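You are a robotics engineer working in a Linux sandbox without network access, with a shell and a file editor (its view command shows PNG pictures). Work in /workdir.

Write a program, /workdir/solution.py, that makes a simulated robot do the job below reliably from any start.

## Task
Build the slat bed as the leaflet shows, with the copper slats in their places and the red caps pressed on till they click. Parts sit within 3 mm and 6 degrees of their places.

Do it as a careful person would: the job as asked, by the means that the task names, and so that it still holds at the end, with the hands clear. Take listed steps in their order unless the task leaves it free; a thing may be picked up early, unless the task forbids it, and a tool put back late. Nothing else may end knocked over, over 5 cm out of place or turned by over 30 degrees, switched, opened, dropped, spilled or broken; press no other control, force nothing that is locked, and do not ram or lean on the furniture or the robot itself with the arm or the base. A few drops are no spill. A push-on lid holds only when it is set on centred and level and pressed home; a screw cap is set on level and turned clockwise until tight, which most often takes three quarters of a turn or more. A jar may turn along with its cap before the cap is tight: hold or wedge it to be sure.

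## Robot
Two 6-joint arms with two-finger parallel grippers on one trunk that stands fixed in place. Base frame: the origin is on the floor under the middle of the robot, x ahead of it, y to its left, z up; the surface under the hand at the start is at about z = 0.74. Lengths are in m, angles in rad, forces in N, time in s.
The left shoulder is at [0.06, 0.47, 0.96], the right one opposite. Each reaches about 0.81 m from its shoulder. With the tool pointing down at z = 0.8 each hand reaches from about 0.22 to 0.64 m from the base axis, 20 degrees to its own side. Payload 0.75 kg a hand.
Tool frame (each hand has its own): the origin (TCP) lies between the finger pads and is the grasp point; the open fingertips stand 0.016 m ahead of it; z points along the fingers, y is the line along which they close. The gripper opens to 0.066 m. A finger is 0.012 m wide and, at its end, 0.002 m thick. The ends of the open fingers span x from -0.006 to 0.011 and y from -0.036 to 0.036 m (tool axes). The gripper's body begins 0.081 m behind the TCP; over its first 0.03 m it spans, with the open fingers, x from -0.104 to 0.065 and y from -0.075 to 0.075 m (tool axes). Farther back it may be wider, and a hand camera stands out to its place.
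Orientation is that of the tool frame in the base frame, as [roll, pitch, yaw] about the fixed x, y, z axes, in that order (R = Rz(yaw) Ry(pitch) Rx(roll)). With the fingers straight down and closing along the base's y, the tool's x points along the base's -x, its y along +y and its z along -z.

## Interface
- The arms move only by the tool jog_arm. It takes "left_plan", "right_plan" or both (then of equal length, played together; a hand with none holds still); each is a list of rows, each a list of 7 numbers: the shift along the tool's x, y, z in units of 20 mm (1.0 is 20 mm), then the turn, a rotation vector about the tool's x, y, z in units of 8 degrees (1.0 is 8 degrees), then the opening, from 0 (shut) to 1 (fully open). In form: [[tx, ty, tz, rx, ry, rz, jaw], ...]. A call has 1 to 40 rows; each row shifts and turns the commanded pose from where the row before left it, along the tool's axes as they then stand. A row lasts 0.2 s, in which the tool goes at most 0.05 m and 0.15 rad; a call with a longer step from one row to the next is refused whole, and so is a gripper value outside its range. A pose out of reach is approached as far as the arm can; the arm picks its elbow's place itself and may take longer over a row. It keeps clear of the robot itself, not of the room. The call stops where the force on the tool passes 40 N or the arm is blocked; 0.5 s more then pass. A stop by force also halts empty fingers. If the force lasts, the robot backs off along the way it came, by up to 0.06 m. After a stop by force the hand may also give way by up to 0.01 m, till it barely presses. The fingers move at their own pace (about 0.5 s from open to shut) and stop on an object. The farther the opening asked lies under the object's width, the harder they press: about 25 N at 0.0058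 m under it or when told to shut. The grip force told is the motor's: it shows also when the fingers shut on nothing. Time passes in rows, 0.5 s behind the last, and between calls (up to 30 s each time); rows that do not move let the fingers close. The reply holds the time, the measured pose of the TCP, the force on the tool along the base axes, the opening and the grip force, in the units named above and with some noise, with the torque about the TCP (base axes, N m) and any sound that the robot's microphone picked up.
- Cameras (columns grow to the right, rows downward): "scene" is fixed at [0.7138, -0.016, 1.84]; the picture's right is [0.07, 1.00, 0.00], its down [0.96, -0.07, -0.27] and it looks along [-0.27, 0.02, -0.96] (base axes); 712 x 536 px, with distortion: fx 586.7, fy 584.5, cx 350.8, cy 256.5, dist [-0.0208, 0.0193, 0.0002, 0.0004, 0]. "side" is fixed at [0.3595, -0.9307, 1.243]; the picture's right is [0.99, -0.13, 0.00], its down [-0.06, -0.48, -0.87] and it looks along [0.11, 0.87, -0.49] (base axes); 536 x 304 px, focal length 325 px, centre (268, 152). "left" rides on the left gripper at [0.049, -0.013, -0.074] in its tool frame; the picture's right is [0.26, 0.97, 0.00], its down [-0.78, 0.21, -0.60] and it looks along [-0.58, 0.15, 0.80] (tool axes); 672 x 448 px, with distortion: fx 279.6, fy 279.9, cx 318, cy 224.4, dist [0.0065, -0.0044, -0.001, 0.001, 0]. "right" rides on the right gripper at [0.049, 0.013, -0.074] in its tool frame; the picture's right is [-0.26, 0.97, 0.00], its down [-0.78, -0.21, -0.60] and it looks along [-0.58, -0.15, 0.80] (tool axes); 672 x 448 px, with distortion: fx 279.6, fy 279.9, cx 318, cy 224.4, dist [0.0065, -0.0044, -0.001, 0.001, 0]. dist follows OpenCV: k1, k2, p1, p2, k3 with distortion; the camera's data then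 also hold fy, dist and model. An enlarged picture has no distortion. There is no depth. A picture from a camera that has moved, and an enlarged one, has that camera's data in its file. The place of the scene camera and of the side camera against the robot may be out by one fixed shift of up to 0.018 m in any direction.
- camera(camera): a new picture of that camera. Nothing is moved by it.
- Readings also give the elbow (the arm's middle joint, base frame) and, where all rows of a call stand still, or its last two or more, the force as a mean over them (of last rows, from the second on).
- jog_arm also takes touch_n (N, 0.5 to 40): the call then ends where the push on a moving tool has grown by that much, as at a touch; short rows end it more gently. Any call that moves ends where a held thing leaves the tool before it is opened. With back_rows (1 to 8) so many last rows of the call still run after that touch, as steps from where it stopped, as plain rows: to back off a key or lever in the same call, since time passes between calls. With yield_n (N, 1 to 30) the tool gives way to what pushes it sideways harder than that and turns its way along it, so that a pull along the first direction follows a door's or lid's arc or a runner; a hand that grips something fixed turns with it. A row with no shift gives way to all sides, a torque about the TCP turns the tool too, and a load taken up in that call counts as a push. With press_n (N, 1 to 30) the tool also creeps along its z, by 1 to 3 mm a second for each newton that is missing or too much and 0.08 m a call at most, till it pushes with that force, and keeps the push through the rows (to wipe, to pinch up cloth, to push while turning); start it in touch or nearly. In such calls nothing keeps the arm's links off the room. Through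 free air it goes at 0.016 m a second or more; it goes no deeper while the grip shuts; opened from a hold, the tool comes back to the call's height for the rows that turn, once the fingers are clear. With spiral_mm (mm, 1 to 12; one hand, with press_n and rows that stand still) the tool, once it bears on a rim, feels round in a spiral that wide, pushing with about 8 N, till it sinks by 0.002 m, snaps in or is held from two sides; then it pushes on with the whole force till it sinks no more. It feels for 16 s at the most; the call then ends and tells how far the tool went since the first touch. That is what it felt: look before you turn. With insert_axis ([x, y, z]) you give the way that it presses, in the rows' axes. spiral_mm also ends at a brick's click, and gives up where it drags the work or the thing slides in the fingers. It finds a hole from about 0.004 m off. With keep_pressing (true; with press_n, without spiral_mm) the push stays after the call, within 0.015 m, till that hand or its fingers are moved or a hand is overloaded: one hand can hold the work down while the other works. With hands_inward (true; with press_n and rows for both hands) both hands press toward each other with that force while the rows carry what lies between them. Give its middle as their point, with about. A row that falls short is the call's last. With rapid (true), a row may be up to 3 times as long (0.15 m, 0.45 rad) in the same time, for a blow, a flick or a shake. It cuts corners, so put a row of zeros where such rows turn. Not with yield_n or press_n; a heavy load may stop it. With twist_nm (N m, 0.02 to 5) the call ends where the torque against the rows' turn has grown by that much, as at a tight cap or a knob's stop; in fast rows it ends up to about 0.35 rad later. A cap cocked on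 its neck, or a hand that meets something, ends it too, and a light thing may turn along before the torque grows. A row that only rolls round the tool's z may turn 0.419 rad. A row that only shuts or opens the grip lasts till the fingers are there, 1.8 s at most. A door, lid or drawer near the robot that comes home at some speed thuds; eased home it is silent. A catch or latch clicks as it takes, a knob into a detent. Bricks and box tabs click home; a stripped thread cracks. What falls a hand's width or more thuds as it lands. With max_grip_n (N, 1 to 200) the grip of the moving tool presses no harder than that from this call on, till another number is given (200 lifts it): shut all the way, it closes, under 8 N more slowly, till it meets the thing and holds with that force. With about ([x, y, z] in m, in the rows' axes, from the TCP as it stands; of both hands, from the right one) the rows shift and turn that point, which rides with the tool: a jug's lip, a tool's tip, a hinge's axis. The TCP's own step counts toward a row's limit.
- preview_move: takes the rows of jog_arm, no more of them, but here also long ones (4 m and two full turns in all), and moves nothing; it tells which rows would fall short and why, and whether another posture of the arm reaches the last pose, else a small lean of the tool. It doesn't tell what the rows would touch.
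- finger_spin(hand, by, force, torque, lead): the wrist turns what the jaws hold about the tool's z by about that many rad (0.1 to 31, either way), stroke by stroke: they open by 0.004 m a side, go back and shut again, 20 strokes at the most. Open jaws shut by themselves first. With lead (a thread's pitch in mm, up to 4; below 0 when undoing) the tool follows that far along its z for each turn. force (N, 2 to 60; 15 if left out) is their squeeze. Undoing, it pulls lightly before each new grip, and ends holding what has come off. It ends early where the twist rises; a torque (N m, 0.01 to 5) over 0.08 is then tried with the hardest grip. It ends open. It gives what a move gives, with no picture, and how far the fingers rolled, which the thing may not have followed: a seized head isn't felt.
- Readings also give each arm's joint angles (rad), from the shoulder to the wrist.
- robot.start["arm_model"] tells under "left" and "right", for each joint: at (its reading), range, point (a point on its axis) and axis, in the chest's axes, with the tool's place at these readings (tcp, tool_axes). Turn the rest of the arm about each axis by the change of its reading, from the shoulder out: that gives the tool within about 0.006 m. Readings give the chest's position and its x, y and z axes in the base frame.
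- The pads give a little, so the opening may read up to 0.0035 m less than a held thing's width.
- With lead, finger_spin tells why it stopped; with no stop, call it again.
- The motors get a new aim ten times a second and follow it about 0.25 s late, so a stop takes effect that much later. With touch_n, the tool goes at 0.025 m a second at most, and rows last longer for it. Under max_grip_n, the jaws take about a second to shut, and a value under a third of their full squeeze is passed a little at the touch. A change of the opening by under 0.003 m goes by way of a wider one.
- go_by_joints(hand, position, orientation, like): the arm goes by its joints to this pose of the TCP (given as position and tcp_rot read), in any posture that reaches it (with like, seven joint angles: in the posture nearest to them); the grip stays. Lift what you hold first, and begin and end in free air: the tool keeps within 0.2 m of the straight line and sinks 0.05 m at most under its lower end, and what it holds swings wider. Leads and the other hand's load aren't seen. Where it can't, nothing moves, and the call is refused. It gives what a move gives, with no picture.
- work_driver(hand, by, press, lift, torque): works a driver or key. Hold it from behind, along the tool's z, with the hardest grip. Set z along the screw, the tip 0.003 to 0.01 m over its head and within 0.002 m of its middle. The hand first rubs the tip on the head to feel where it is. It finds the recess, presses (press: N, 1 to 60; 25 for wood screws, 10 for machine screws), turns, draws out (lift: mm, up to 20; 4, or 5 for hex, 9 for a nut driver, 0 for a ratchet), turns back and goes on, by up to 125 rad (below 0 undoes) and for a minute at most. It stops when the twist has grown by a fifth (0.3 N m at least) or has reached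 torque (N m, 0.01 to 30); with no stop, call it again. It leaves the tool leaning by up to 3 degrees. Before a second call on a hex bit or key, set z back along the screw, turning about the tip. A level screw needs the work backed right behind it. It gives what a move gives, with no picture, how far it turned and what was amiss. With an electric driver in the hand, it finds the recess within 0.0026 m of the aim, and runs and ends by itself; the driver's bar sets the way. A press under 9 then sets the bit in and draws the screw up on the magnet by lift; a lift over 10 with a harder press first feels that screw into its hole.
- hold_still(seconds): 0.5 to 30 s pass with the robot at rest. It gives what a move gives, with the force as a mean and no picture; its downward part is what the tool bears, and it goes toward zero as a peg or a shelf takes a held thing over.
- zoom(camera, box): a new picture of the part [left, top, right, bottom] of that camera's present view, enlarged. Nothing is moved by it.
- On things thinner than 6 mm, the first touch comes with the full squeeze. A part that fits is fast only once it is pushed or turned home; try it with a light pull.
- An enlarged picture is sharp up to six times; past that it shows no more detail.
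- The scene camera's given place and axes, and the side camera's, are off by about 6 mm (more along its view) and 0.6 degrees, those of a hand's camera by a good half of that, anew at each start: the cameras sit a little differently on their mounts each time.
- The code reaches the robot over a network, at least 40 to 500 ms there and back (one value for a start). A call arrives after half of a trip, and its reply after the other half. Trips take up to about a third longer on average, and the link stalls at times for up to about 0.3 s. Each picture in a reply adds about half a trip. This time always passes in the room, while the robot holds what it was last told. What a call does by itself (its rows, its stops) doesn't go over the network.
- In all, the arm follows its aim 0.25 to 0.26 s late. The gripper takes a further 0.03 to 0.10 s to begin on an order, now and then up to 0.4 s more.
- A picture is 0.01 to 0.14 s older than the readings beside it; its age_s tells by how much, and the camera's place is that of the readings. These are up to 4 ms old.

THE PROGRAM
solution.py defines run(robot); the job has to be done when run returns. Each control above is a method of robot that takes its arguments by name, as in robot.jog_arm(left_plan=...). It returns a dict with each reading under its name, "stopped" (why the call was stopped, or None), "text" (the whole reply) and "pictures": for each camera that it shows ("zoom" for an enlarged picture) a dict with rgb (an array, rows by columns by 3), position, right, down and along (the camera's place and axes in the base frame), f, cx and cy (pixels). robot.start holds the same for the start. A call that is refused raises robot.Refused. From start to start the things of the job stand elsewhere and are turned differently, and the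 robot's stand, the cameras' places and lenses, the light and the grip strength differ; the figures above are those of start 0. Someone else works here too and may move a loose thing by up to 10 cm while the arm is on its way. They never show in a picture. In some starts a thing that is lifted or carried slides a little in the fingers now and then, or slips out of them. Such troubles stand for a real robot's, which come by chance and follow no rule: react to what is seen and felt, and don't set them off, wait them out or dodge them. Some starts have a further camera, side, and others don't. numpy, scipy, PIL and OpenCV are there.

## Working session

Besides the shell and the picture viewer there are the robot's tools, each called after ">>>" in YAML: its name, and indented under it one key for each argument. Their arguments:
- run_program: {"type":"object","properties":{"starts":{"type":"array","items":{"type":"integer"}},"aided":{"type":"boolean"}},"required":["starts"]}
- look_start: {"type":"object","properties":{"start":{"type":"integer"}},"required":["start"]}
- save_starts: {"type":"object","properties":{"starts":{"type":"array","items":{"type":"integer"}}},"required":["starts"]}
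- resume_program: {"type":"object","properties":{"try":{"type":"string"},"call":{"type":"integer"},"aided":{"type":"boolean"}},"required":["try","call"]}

Start 0 reads:
time: 0.0
left_position: [0.3571, 0.2174, 1.0525]
left_tcp_rot: [3.13, -0.01, 3.14]
left_force: [-0.4, -0.1, 0.4]
left_ft_torque: [-0.01, 0.02, 0.06]
left_opening: 0.0661
left_grasp_force: 0.0
left_joint angles: [0.705, 0.113, 0.0, 1.456, -0.002, 1.59, 0.703]
left_elbow: [0.133, 0.4109, 1.2507]
right_position: [0.3502, -0.0386, 0.9628]
right_tcp_rot: [-3.129, -0.009, -3.138]
right_force: [0.0, 0.3, -0.1]
right_ft_torque: [-0.03, -0.03, 0.01]
right_opening: 0.066
right_grasp_force: 0.0
right_joint angles: [0.979, 0.621, 0.0, 0.972, 0.0, 1.564, 0.974]
right_elbow: [0.1838, -0.2842, 1.1682]
chest position: [0.0, 0.0, 0.96]
chest axes: [[1.0, 0.0, 0.0], [0.0, 1.0, 0.0], [0.0, 0.0, 1.0]]
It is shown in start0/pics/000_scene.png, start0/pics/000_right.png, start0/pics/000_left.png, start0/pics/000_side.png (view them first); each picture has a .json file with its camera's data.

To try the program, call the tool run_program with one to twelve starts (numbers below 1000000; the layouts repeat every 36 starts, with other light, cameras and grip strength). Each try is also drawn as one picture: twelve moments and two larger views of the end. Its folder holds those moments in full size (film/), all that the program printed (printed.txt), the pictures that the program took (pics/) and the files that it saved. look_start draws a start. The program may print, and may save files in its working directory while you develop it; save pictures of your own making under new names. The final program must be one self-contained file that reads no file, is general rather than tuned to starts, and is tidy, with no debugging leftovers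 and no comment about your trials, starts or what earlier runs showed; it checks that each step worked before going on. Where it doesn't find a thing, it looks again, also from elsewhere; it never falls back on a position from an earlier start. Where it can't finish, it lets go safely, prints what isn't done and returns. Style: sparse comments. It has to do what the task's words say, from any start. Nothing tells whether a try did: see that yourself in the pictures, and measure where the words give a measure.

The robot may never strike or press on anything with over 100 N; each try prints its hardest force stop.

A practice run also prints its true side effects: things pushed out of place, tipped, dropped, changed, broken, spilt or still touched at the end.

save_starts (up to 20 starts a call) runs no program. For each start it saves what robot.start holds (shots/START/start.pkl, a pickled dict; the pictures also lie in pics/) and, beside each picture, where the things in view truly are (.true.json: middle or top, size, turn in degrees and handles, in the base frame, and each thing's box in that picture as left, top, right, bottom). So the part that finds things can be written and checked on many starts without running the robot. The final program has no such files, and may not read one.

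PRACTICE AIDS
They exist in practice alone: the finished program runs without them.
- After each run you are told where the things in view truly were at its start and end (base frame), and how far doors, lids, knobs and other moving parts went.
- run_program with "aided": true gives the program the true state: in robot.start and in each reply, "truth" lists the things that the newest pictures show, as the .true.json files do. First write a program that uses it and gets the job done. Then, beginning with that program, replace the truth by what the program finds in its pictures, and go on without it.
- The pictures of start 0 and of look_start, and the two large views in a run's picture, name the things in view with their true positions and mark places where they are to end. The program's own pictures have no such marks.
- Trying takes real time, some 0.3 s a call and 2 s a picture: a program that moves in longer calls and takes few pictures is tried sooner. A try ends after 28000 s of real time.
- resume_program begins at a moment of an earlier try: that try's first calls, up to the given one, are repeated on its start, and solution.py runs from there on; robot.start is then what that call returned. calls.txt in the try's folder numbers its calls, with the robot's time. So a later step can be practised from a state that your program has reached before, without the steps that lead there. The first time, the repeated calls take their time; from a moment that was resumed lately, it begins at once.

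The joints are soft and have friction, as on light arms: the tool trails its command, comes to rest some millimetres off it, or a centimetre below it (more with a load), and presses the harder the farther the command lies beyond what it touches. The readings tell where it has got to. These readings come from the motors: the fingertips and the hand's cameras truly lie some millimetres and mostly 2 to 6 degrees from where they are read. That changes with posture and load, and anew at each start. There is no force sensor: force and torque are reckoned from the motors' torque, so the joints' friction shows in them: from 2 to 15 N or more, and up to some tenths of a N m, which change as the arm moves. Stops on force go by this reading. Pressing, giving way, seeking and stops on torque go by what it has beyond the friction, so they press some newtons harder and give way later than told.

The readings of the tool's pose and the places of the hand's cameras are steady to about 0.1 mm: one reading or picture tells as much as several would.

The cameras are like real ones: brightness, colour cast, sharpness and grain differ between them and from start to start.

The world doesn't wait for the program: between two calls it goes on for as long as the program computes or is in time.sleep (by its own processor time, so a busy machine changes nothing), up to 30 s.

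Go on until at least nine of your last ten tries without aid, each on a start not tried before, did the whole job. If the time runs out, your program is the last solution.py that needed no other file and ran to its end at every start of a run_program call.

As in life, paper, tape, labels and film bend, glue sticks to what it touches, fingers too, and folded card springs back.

```bash
cd /workdir; ls -laR . | head -60; cat start0/pics/*.json; nproc; free -g
```

```text
.:
total 16
drwxr-xr-x  4 agent agent 4096 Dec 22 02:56 .
drwxr-xr-x 22 root  root  4096 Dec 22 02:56 ..
drwxr-xr-x  2 agent agent 4096 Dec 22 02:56 pics
drwxr-xr-x  3 agent agent 4096 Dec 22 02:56 start0

./pics:
total 8
drwxr-xr-x 2 agent agent 4096 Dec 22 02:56 .
drwxr-xr-x 4 agent agent 4096 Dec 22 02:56 ..

./start0:
total 12
drwxr-xr-x 3 agent agent 4096 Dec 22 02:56 .
drwxr-xr-x 4 agent agent 4096 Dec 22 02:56 ..
drwxr-xr-x 2 agent agent 4096 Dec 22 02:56 pics

./start0/pics:
total 1520
drwxr-xr-x 2 agent agent   4096 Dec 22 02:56 .
drwxr-xr-x 3 agent agent   4096 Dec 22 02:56 ..
-rw-r--r-- 1 agent agent    273 Jan  1  1970 000_left.json
-rw-r--r-- 1 agent agent 381352 Jan  1  1970 000_left.png
-rw-r--r-- 1 agent agent    277 Jan  1  1970 000_right.json
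-rw-r--r-- 1 agent agent 385638 Jan  1  1970 000_right.png
-rw-r--r-- 1 agent agent    273 Jan  1  1970 000_scene.json
-rw-r--r-- 1 agent agent 503809 Jan  1  1970 000_scene.png
-rw-r--r-- 1 agent agent    196 Jan  1  1970 000_side.json
-rw-r--r-- 1 agent agent 249241 Jan  1  1970 000_side.png
{"position": [0.3091, 0.2031, 1.127], "right": [-0.2548, 0.9669, 0.0136], "down": [0.7834, 0.1982, 0.5892], "along": [0.567, 0.1608, -0.8079], "f": 279.6, "cx": 318.0, "cy": 224.4, "fy": 279.9, "dist": [0.0065, -0.0044, -0.001, 0.001, 0], "model": "radial", "age_s": 0.027}{"position": [0.3015, -0.0254, 1.0377], "right": [0.2527, 0.9674, -0.015], "down": [0.7823, -0.1952, 0.5916], "along": [0.5693, -0.1612, -0.8062], "f": 279.6, "cx": 318.0, "cy": 224.4, "fy": 279.9, "dist": [0.0065, -0.0044, -0.001, 0.001, 0], "model": "radial", "age_s": 0.034}{"position": [0.7138, -0.016, 1.84], "right": [0.0722, 0.9974, 0.0], "down": [0.9609, -0.0695, -0.2682], "along": [-0.2675, 0.0194, -0.9634], "f": 586.7, "cx": 350.8, "cy": 256.5, "fy": 584.5, "dist": [-0.0208, 0.0193, 0.0002, 0.0004, 0], "model": "radial", "age_s": 0.023}{"position": [0.3595, -0.9307, 1.243], "right": [0.992, -0.1263, 0.0], "down": [-0.0614, -0.4819, -0.8741], "along": [0.1104, 0.8671, -0.4858], "f": 325.3, "cx": 268.0, "cy": 152.0, "age_s": 0.04}2
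               total        used        free      shared  buff/cache   available
Mem:               3           0           3           0           0           3
Swap:              0           0           0
```

View /workdir/start0/pics/000_scene.png

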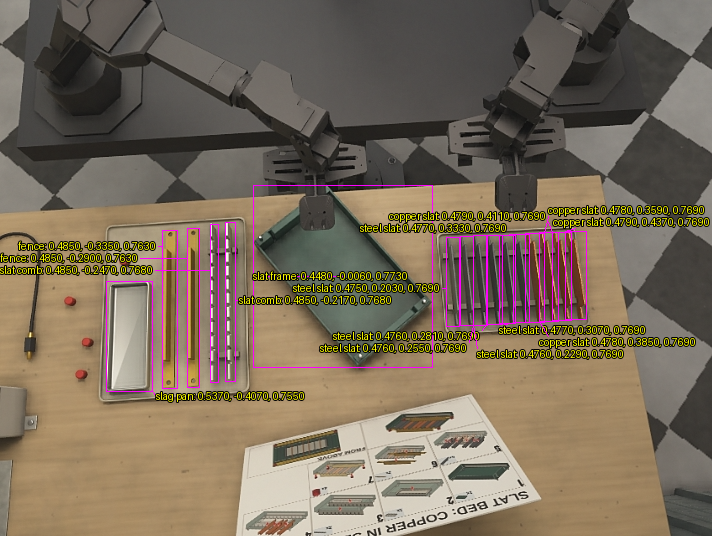

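View /workdir/start0/pics/000_right.png

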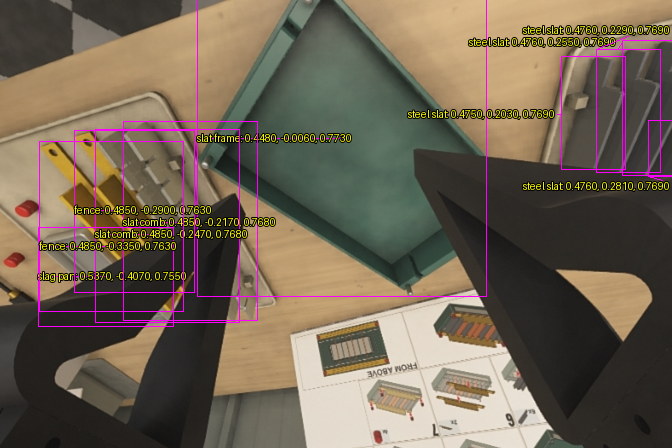

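View /workdir/start0/pics/000_left.png

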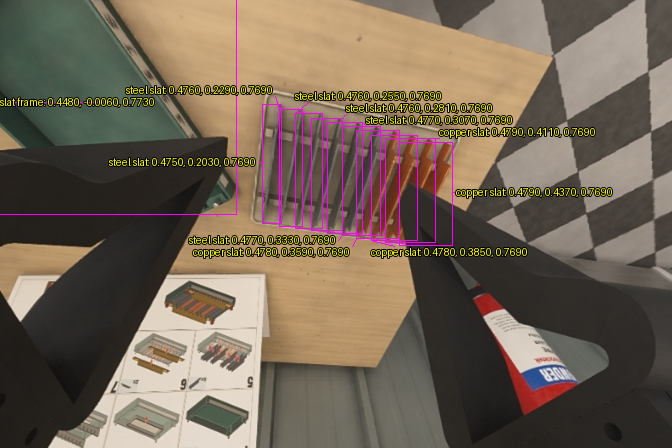

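View /workdir/start0/pics/000_side.png

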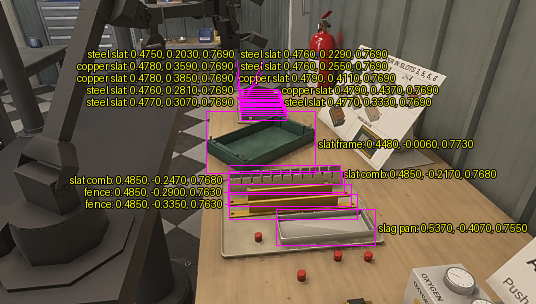

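>>> save_starts:
  starts: [0,1,2,3,4,5,6,7,8,9,10,11,12,13,14,15,16,17,18,19]

```text
shots/0: start.pkl, pics/000_scene.true.json, pics/000_right.true.json, pics/000_left.true.json, pics/000_side.true.json
shots/1: start.pkl, pics/000_scene.true.json, pics/000_right.true.json, pics/000_left.true.json, pics/000_side.true.json
shots/2: start.pkl, pics/000_scene.true.json, pics/000_right.true.json, pics/000_left.true.json, pics/000_side.true.json
shots/3: start.pkl, pics/000_scene.true.json, pics/000_right.true.json, pics/000_left.true.json, pics/000_side.true.json
shots/4: start.pkl, pics/000_scene.true.json, pics/000_right.true.json, pics/000_left.true.json, pics/000_side.true.json
shots/5: start.pkl, pics/000_scene.true.json, pics/000_right.true.json, pics/000_left.true.json, pics/000_side.true.json
shots/6: start.pkl, pics/000_scene.true.json, pics/000_right.true.json, pics/000_left.true.json, pics/000_side.true.json
shots/7: start.pkl, pics/000_scene.true.json, pics/000_right.true.json, pics/000_left.true.json, pics/000_side.true.json
shots/8: start.pkl, pics/000_scene.true.json, pics/000_right.true.json, pics/000_left.true.json, pics/000_side.true.json
shots/9: start.pkl, pics/000_scene.true.json, pics/000_right.true.json, pics/000_left.true.json, pics/000_side.true.json
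shots/10: start.pkl, pics/000_scene.true.json, pics/000_right.true.json, pics/000_left.true.json, pics/000_side.true.json
shots/11: start.pkl, pics/000_scene.true.json, pics/000_right.true.json, pics/000_left.true.json, pics/000_side.true.json
shots/12: start.pkl, pics/000_scene.true.json, pics/000_right.true.json, pics/000_left.true.json, pics/000_side.true.json
shots/13: start.pkl, pics/000_scene.true.json, pics/000_right.true.json, pics/000_left.true.json, pics/000_side.true.json
shots/14: start.pkl, pics/000_scene.true.json, pics/000_right.true.json, pics/000_left.true.json, pics/000_side.true.json
shots/15: start.pkl, pics/000_scene.true.json, pics/000_right.true.json, pics/000_left.true.json, pics/000_side.true.json
shots/16: start.pkl, pics/000_scene.true.json, pics/000_right.true.json, pics/000_left.true.json, pics/000_side.true.json
shots/17: start.pkl, pics/000_scene.true.json, pics/000_right.true.json, pics/000_left.true.json, pics/000_side.true.json
shots/18: start.pkl, pics/000_scene.true.json, pics/000_right.true.json, pics/000_left.true.json, pics/000_side.true.json
shots/19: start.pkl, pics/000_scene.true.json, pics/000_right.true.json, pics/000_left.true.json, pics/000_side.true.json
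```

>>> save_starts:
  starts: [20,21,22,23,24,25,26,27,28,29,30,31,32,33,34,35]

```text
shots/20: start.pkl, pics/000_scene.true.json, pics/000_right.true.json, pics/000_left.true.json, pics/000_side.true.json
shots/21: start.pkl, pics/000_scene.true.json, pics/000_right.true.json, pics/000_left.true.json, pics/000_side.true.json
shots/22: start.pkl, pics/000_scene.true.json, pics/000_right.true.json, pics/000_left.true.json, pics/000_side.true.json
shots/23: start.pkl, pics/000_scene.true.json, pics/000_right.true.json, pics/000_left.true.json, pics/000_side.true.json
shots/24: start.pkl, pics/000_scene.true.json, pics/000_right.true.json, pics/000_left.true.json, pics/000_side.true.json
shots/25: start.pkl, pics/000_scene.true.json, pics/000_right.true.json, pics/000_left.true.json, pics/000_side.true.json
shots/26: start.pkl, pics/000_scene.true.json, pics/000_right.true.json, pics/000_left.true.json, pics/000_side.true.json
shots/27: start.pkl, pics/000_scene.true.json, pics/000_right.true.json, pics/000_left.true.json, pics/000_side.true.json
shots/28: start.pkl, pics/000_scene.true.json, pics/000_right.true.json, pics/000_left.true.json, pics/000_side.true.json
shots/29: start.pkl, pics/000_scene.true.json, pics/000_right.true.json, pics/000_left.true.json, pics/000_side.true.json
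shots/30: start.pkl, pics/000_scene.true.json, pics/000_right.true.json, pics/000_left.true.json, pics/000_side.true.json
shots/31: start.pkl, pics/000_scene.true.json, pics/000_right.true.json, pics/000_left.true.json, pics/000_side.true.json
shots/32: start.pkl, pics/000_scene.true.json, pics/000_right.true.json, pics/000_left.true.json, pics/000_side.true.json
shots/33: start.pkl, pics/000_scene.true.json, pics/000_right.true.json, pics/000_left.true.json, pics/000_side.true.json
shots/34: start.pkl, pics/000_scene.true.json, pics/000_right.true.json, pics/000_left.true.json, pics/000_side.true.json
shots/35: start.pkl, pics/000_scene.true.json, pics/000_right.true.json, pics/000_left.true.json, pics/000_side.true.json
```

```bash
cd /workdir; ls shots/0 shots/0/pics; cat shots/0/pics/000_scene.true.json; echo; python3 -c "
import pickle
d=pickle.load(open('shots/0/start.pkl','rb'))
for k,v in d.items():
    if k=='pictures':
        for c,p in v.items(): print(c,{a:(b.shape if a=='rgb' else b) for a,b in p.items()})
    else: print(k,repr(v))
"; python3 -V; pip list 2>/dev/null
```

```text
shots/0:
pics
start.pkl

shots/0/pics:
000_left.json
000_left.png
000_left.true.json
000_right.json
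000_right.png
000_right.true.json
000_scene.json
000_scene.png
000_scene.true.json
000_side.json
000_side.png
000_side.true.json
{"time_s": 0.0, "things": [{"name": "slat frame", "centre": [0.448, -0.006, 0.773], "size": [0.304, 0.18, 0.066], "yaw": -144.0, "tilt": 0, "foot_top_z": [0.74, 0.806], "box": [253, 185, 432, 367]}, {"name": "slag pan", "centre": [0.537, -0.407, 0.755], "size": [0.2, 0.074, 0.02], "yaw": 0.0, "tilt": 0, "foot_top_z": [0.745, 0.765], "box": [106, 281, 152, 391]}, {"name": "slat comb", "centre": [0.485, -0.217, 0.768], "size": [0.294, 0.004, 0.039], "yaw": 0.0, "tilt": 0, "foot_top_z": [0.749, 0.788], "box": [225, 222, 235, 381]}, {"name": "slat comb", "centre": [0.485, -0.247, 0.768], "size": [0.294, 0.004, 0.039], "yaw": 0.0, "tilt": 0, "foot_top_z": [0.749, 0.788], "box": [210, 224, 218, 382]}, {"name": "steel slat", "centre": [0.477, 0.333, 0.769], "size": [0.17, 0.003, 0.04], "yaw": -1.0, "tilt": 0, "foot_top_z": [0.749, 0.789], "box": [513, 234, 529, 322]}, {"name": "steel slat", "centre": [0.477, 0.307, 0.769], "size": [0.17, 0.003, 0.04], "yaw": -1.0, "tilt": 0, "foot_top_z": [0.749, 0.789], "box": [499, 235, 515, 323]}, {"name": "copper slat", "centre": [0.479, 0.437, 0.769], "size": [0.17, 0.003, 0.04], "yaw": -1.0, "tilt": 0, "foot_top_z": [0.749, 0.789], "box": [565, 231, 586, 319]}, {"name": "steel slat", "centre": [0.476, 0.281, 0.769], "size": [0.17, 0.003, 0.04], "yaw": -1.0, "tilt": 0, "foot_top_z": [0.749, 0.789], "box": [486, 235, 502, 324]}, {"name": "copper slat", "centre": [0.479, 0.411, 0.769], "size": [0.17, 0.003, 0.04], "yaw": -1.0, "tilt": 0, "foot_top_z": [0.749, 0.789], "box": [552, 232, 571, 320]}, {"name": "copper slat", "centre": [0.478, 0.385, 0.769], "size": [0.17, 0.003, 0.04], "yaw": -1.0, "tilt": 0, "foot_top_z":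 [0.749, 0.789], "box": [539, 232, 558, 321]}, {"name": "steel slat", "centre": [0.476, 0.255, 0.769], "size": [0.17, 0.003, 0.04], "yaw": -1.0, "tilt": 0, "foot_top_z": [0.749, 0.789], "box": [473, 235, 487, 325]}, {"name": "copper slat", "centre": [0.478, 0.359, 0.769], "size": [0.17, 0.003, 0.04], "yaw": -1.0, "tilt": 0, "foot_top_z": [0.749, 0.789], "box": [525, 233, 544, 322]}, {"name": "steel slat", "centre": [0.476, 0.229, 0.769], "size": [0.17, 0.003, 0.04], "yaw": -1.0, "tilt": 0, "foot_top_z": [0.749, 0.789], "box": [460, 236, 473, 325]}, {"name": "steel slat", "centre": [0.475, 0.203, 0.769], "size": [0.17, 0.003, 0.04], "yaw": -1.0, "tilt": 0, "foot_top_z": [0.749, 0.789], "box": [446, 237, 459, 326]}, {"name": "fence", "centre": [0.485, -0.29, 0.763], "size": [0.304, 0.02, 0.036], "yaw": 0.0, "tilt": 0, "foot_top_z": [0.745, 0.781], "box": [187, 228, 199, 387]}, {"name": "fence", "centre": [0.485, -0.335, 0.763], "size": [0.304, 0.02, 0.036], "yaw": 0.0, "tilt": 0, "foot_top_z": [0.745, 0.781], "box": [162, 230, 177, 388]}]}
stopped None
text 'time: 0.0\nleft_position: [0.3571, 0.2174, 1.0525]\nleft_tcp_rot: [3.13, -0.01, 3.14]\nleft_force: [-0.4, -0.1, 0.4]\nleft_ft_torque: [-0.01, 0.02, 0.06]\nleft_opening: 0.0661\nleft_grasp_force: 0.0\nleft_joint angles: [0.705, 0.113, 0.0, 1.456, -0.002, 1.59, 0.703]\nleft_elbow: [0.133, 0.4109, 1.2507]\nright_position: [0.3502, -0.0386, 0.9628]\nright_tcp_rot: [-3.129, -0.009, -3.138]\nright_force: [0.0, 0.3, -0.1]\nright_ft_torque: [-0.03, -0.03, 0.01]\nright_opening: 0.066\nright_grasp_force: 0.0\nright_joint angles: [0.979, 0.621, 0.0, 0.972, 0.0, 1.564, 0.974]\nright_elbow: [0.1838, -0.2842, 1.1682]\nchest position: [0.0, 0.0, 0.96]\nchest axes: [[1.0, 0.0, 0.0], [0.0, 1.0, 0.0], [0.0, 0.0, 1.0]]'
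time 0.0
left_position [0.3571, 0.2174, 1.0525]
left_tcp_rot [3.13, -0.01, 3.14]
left_force [-0.4, -0.1, 0.4]
left_ft_torque [-0.01, 0.02, 0.06]
left_opening 0.0661
left_grasp_force 0.0
left_joint angles [0.705, 0.113, 0.0, 1.456, -0.002, 1.59, 0.703]
left_elbow [0.133, 0.4109, 1.2507]
right_position [0.3502, -0.0386, 0.9628]
right_tcp_rot [-3.129, -0.009, -3.138]
right_force [0.0, 0.3, -0.1]
right_ft_torque [-0.03, -0.03, 0.01]
right_opening 0.066
right_grasp_force 0.0
right_joint angles [0.979, 0.621, 0.0, 0.972, 0.0, 1.564, 0.974]
right_elbow [0.1838, -0.2842, 1.1682]
chest position [0.0, 0.0, 0.96]
chest axes [[1.0, 0.0, 0.0], [0.0, 1.0, 0.0], [0.0, 0.0, 1.0]]
scene {'position': array([ 0.7138, -0.016 ,  1.84  ]), 'right': array([0.0722, 0.9974, 0.    ]), 'down': array([ 0.9609, -0.0695, -0.2682]), 'along': array([-0.2675,  0.0194, -0.9634]), 'f': 586.7, 'cx': 350.8, 'cy': 256.5, 'fy': 584.5, 'dist': array([-0.0208,  0.0193,  0.0002,  0.0004,  0.    ]), 'model': 'radial', 'age_s': 0.023, 'rgb': (536, 712, 3)}
right {'position': array([ 0.3015, -0.0254,  1.0377]), 'right': array([ 0.2527,  0.9674, -0.015 ]), 'down': array([ 0.7823, -0.1952,  0.5916]), 'along': array([ 0.5693, -0.1612, -0.8062]), 'f': 279.6, 'cx': 318.0, 'cy': 224.4, 'fy': 279.9, 'dist': array([ 0.0065, -0.0044, -0.001 ,  0.001 ,  0.    ]), 'model': 'radial', 'age_s': 0.034, 'rgb': (448, 672, 3)}
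left {'position': array([0.3091, 0.2031, 1.127 ]), 'right': array([-0.2548,  0.9669,  0.0136]), 'down': array([0.7834, 0.1982, 0.5892]), 'along': array([ 0.567 ,  0.1608, -0.8079]), 'f': 279.6, 'cx': 318.0, 'cy': 224.4, 'fy': 279.9, 'dist': array([ 0.0065, -0.0044, -0.001 ,  0.001 ,  0.    ]), 'model': 'radial', 'age_s': 0.027, 'rgb': (448, 672, 3)}
side {'position': array([ 0.3595, -0.9307,  1.243 ]), 'right': array([ 0.992 , -0.1263,  0.    ]), 'down': array([-0.0614, -0.4819, -0.8741]), 'along': array([ 0.1104,  0.8671, -0.4858]), 'f': 325.3, 'cx': 268.0, 'cy': 152.0, 'age_s': 0.04, 'rgb': (304, 536, 3)}
arm_model {'left': {'at': [0.70546, 0.1131, 0.0, 1.45508, -0.0014, 1.5893, 0.70319], 'range': [[-3.05433, 3.05433], [-1.81514, 1.22173], [0.0, 0.0], [0.03491, 3.10669], [-3.05433, 3.05433], [-1.8326, 2.19911], [-3.05433, 3.05433]], 'point': [[0.06, 0.47, -0.048], [0.06, 0.47, 0.0], [0.06, 0.47, 0.0], [0.1308, 0.4097, 0.2914], [0.2831, 0.28, 0.2918], [0.3592, 0.2152, 0.2921], [0.3581, 0.2164, 0.1874]], 'axis': [[0.0, 0.0, -1.0], [0.6484, 0.7613, 0.0], [0.0, 0.0, 0.0], [0.6484, 0.7613, 0.0], [-0.7613, 0.6484, -0.0025], [0.6484, 0.7613, 0.0014], [0.0114, -0.0115, 0.9999]], 'slides': [False, False, False, False, False, False, False], 'tcp': [0.357, 0.2175, 0.0924], 'tool_axes': [[-0.9999, 0.0013, 0.0106], [0.0014, 0.9999, 0.0114], [-0.0106, 0.0115, -0.9999]]}, 'right': {'at': [0.97826, 0.62099, 0.0, 0.97267, 0.0007, 1.56347, 0.97389], 'range': [[-3.05433, 3.05433], [-1.81514, 1.22173], [0.0, 0.0], [0.03491, 3.10669], [-3.05433, 3.05433], [-1.8326, 2.19911], [-3.05433, 3.05433]], 'point': [[0.06, -0.47, -0.0481], [0.06, -0.47, 0.0], [0.06, -0.47, 0.0], [0.1845, -0.285, 0.2093], [0.2962, -0.1192, 0.2048], [0.352, -0.0362, 0.2025], [0.351, -0.0375, 0.0977]], 'axis': [[0.0, 0.0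, 1.0], [-0.8296, 0.5584, 0.0], [0.0, 0.0, 0.0], [-0.8296, 0.5584, 0.0], [0.5583, 0.8293, -0.0229], [-0.8295, 0.5584, 0.0008], [-0.0093, -0.0124, -0.9999]], 'slides': [False, False, False, False, False, False, False], 'tcp': [0.3502, -0.0387, 0.0028], 'tool_axes': [[-1.0, -0.0035, 0.0085], [-0.0036, 0.9999, -0.0124], [-0.0085, -0.0124, -0.9999]]}}
Python 3.13.15
```

```bash
cd /workdir; mkdir -p v; python3 -c "
from PIL import Image, ImageDraw
import pickle
for g in range(3):
    W=Image.new('RGB',(4*534,3*402))
    for i in range(12):
        s=g*12+i
        d=pickle.load(open(f'shots/{s}/start.pkl','rb'))
        im=Image.fromarray(d['pictures']['scene']['rgb']).resize((534,402),Image.LANCZOS)
        ImageDraw.Draw(im).text((5,5),str(s)+' '+str(list(d['pictures'])),fill=(255,255,0))
        W.paste(im,((i%4)*534,(i//4)*402))
    W.save(f'v/all{g}.png')
"
```

```text
(no output)
```

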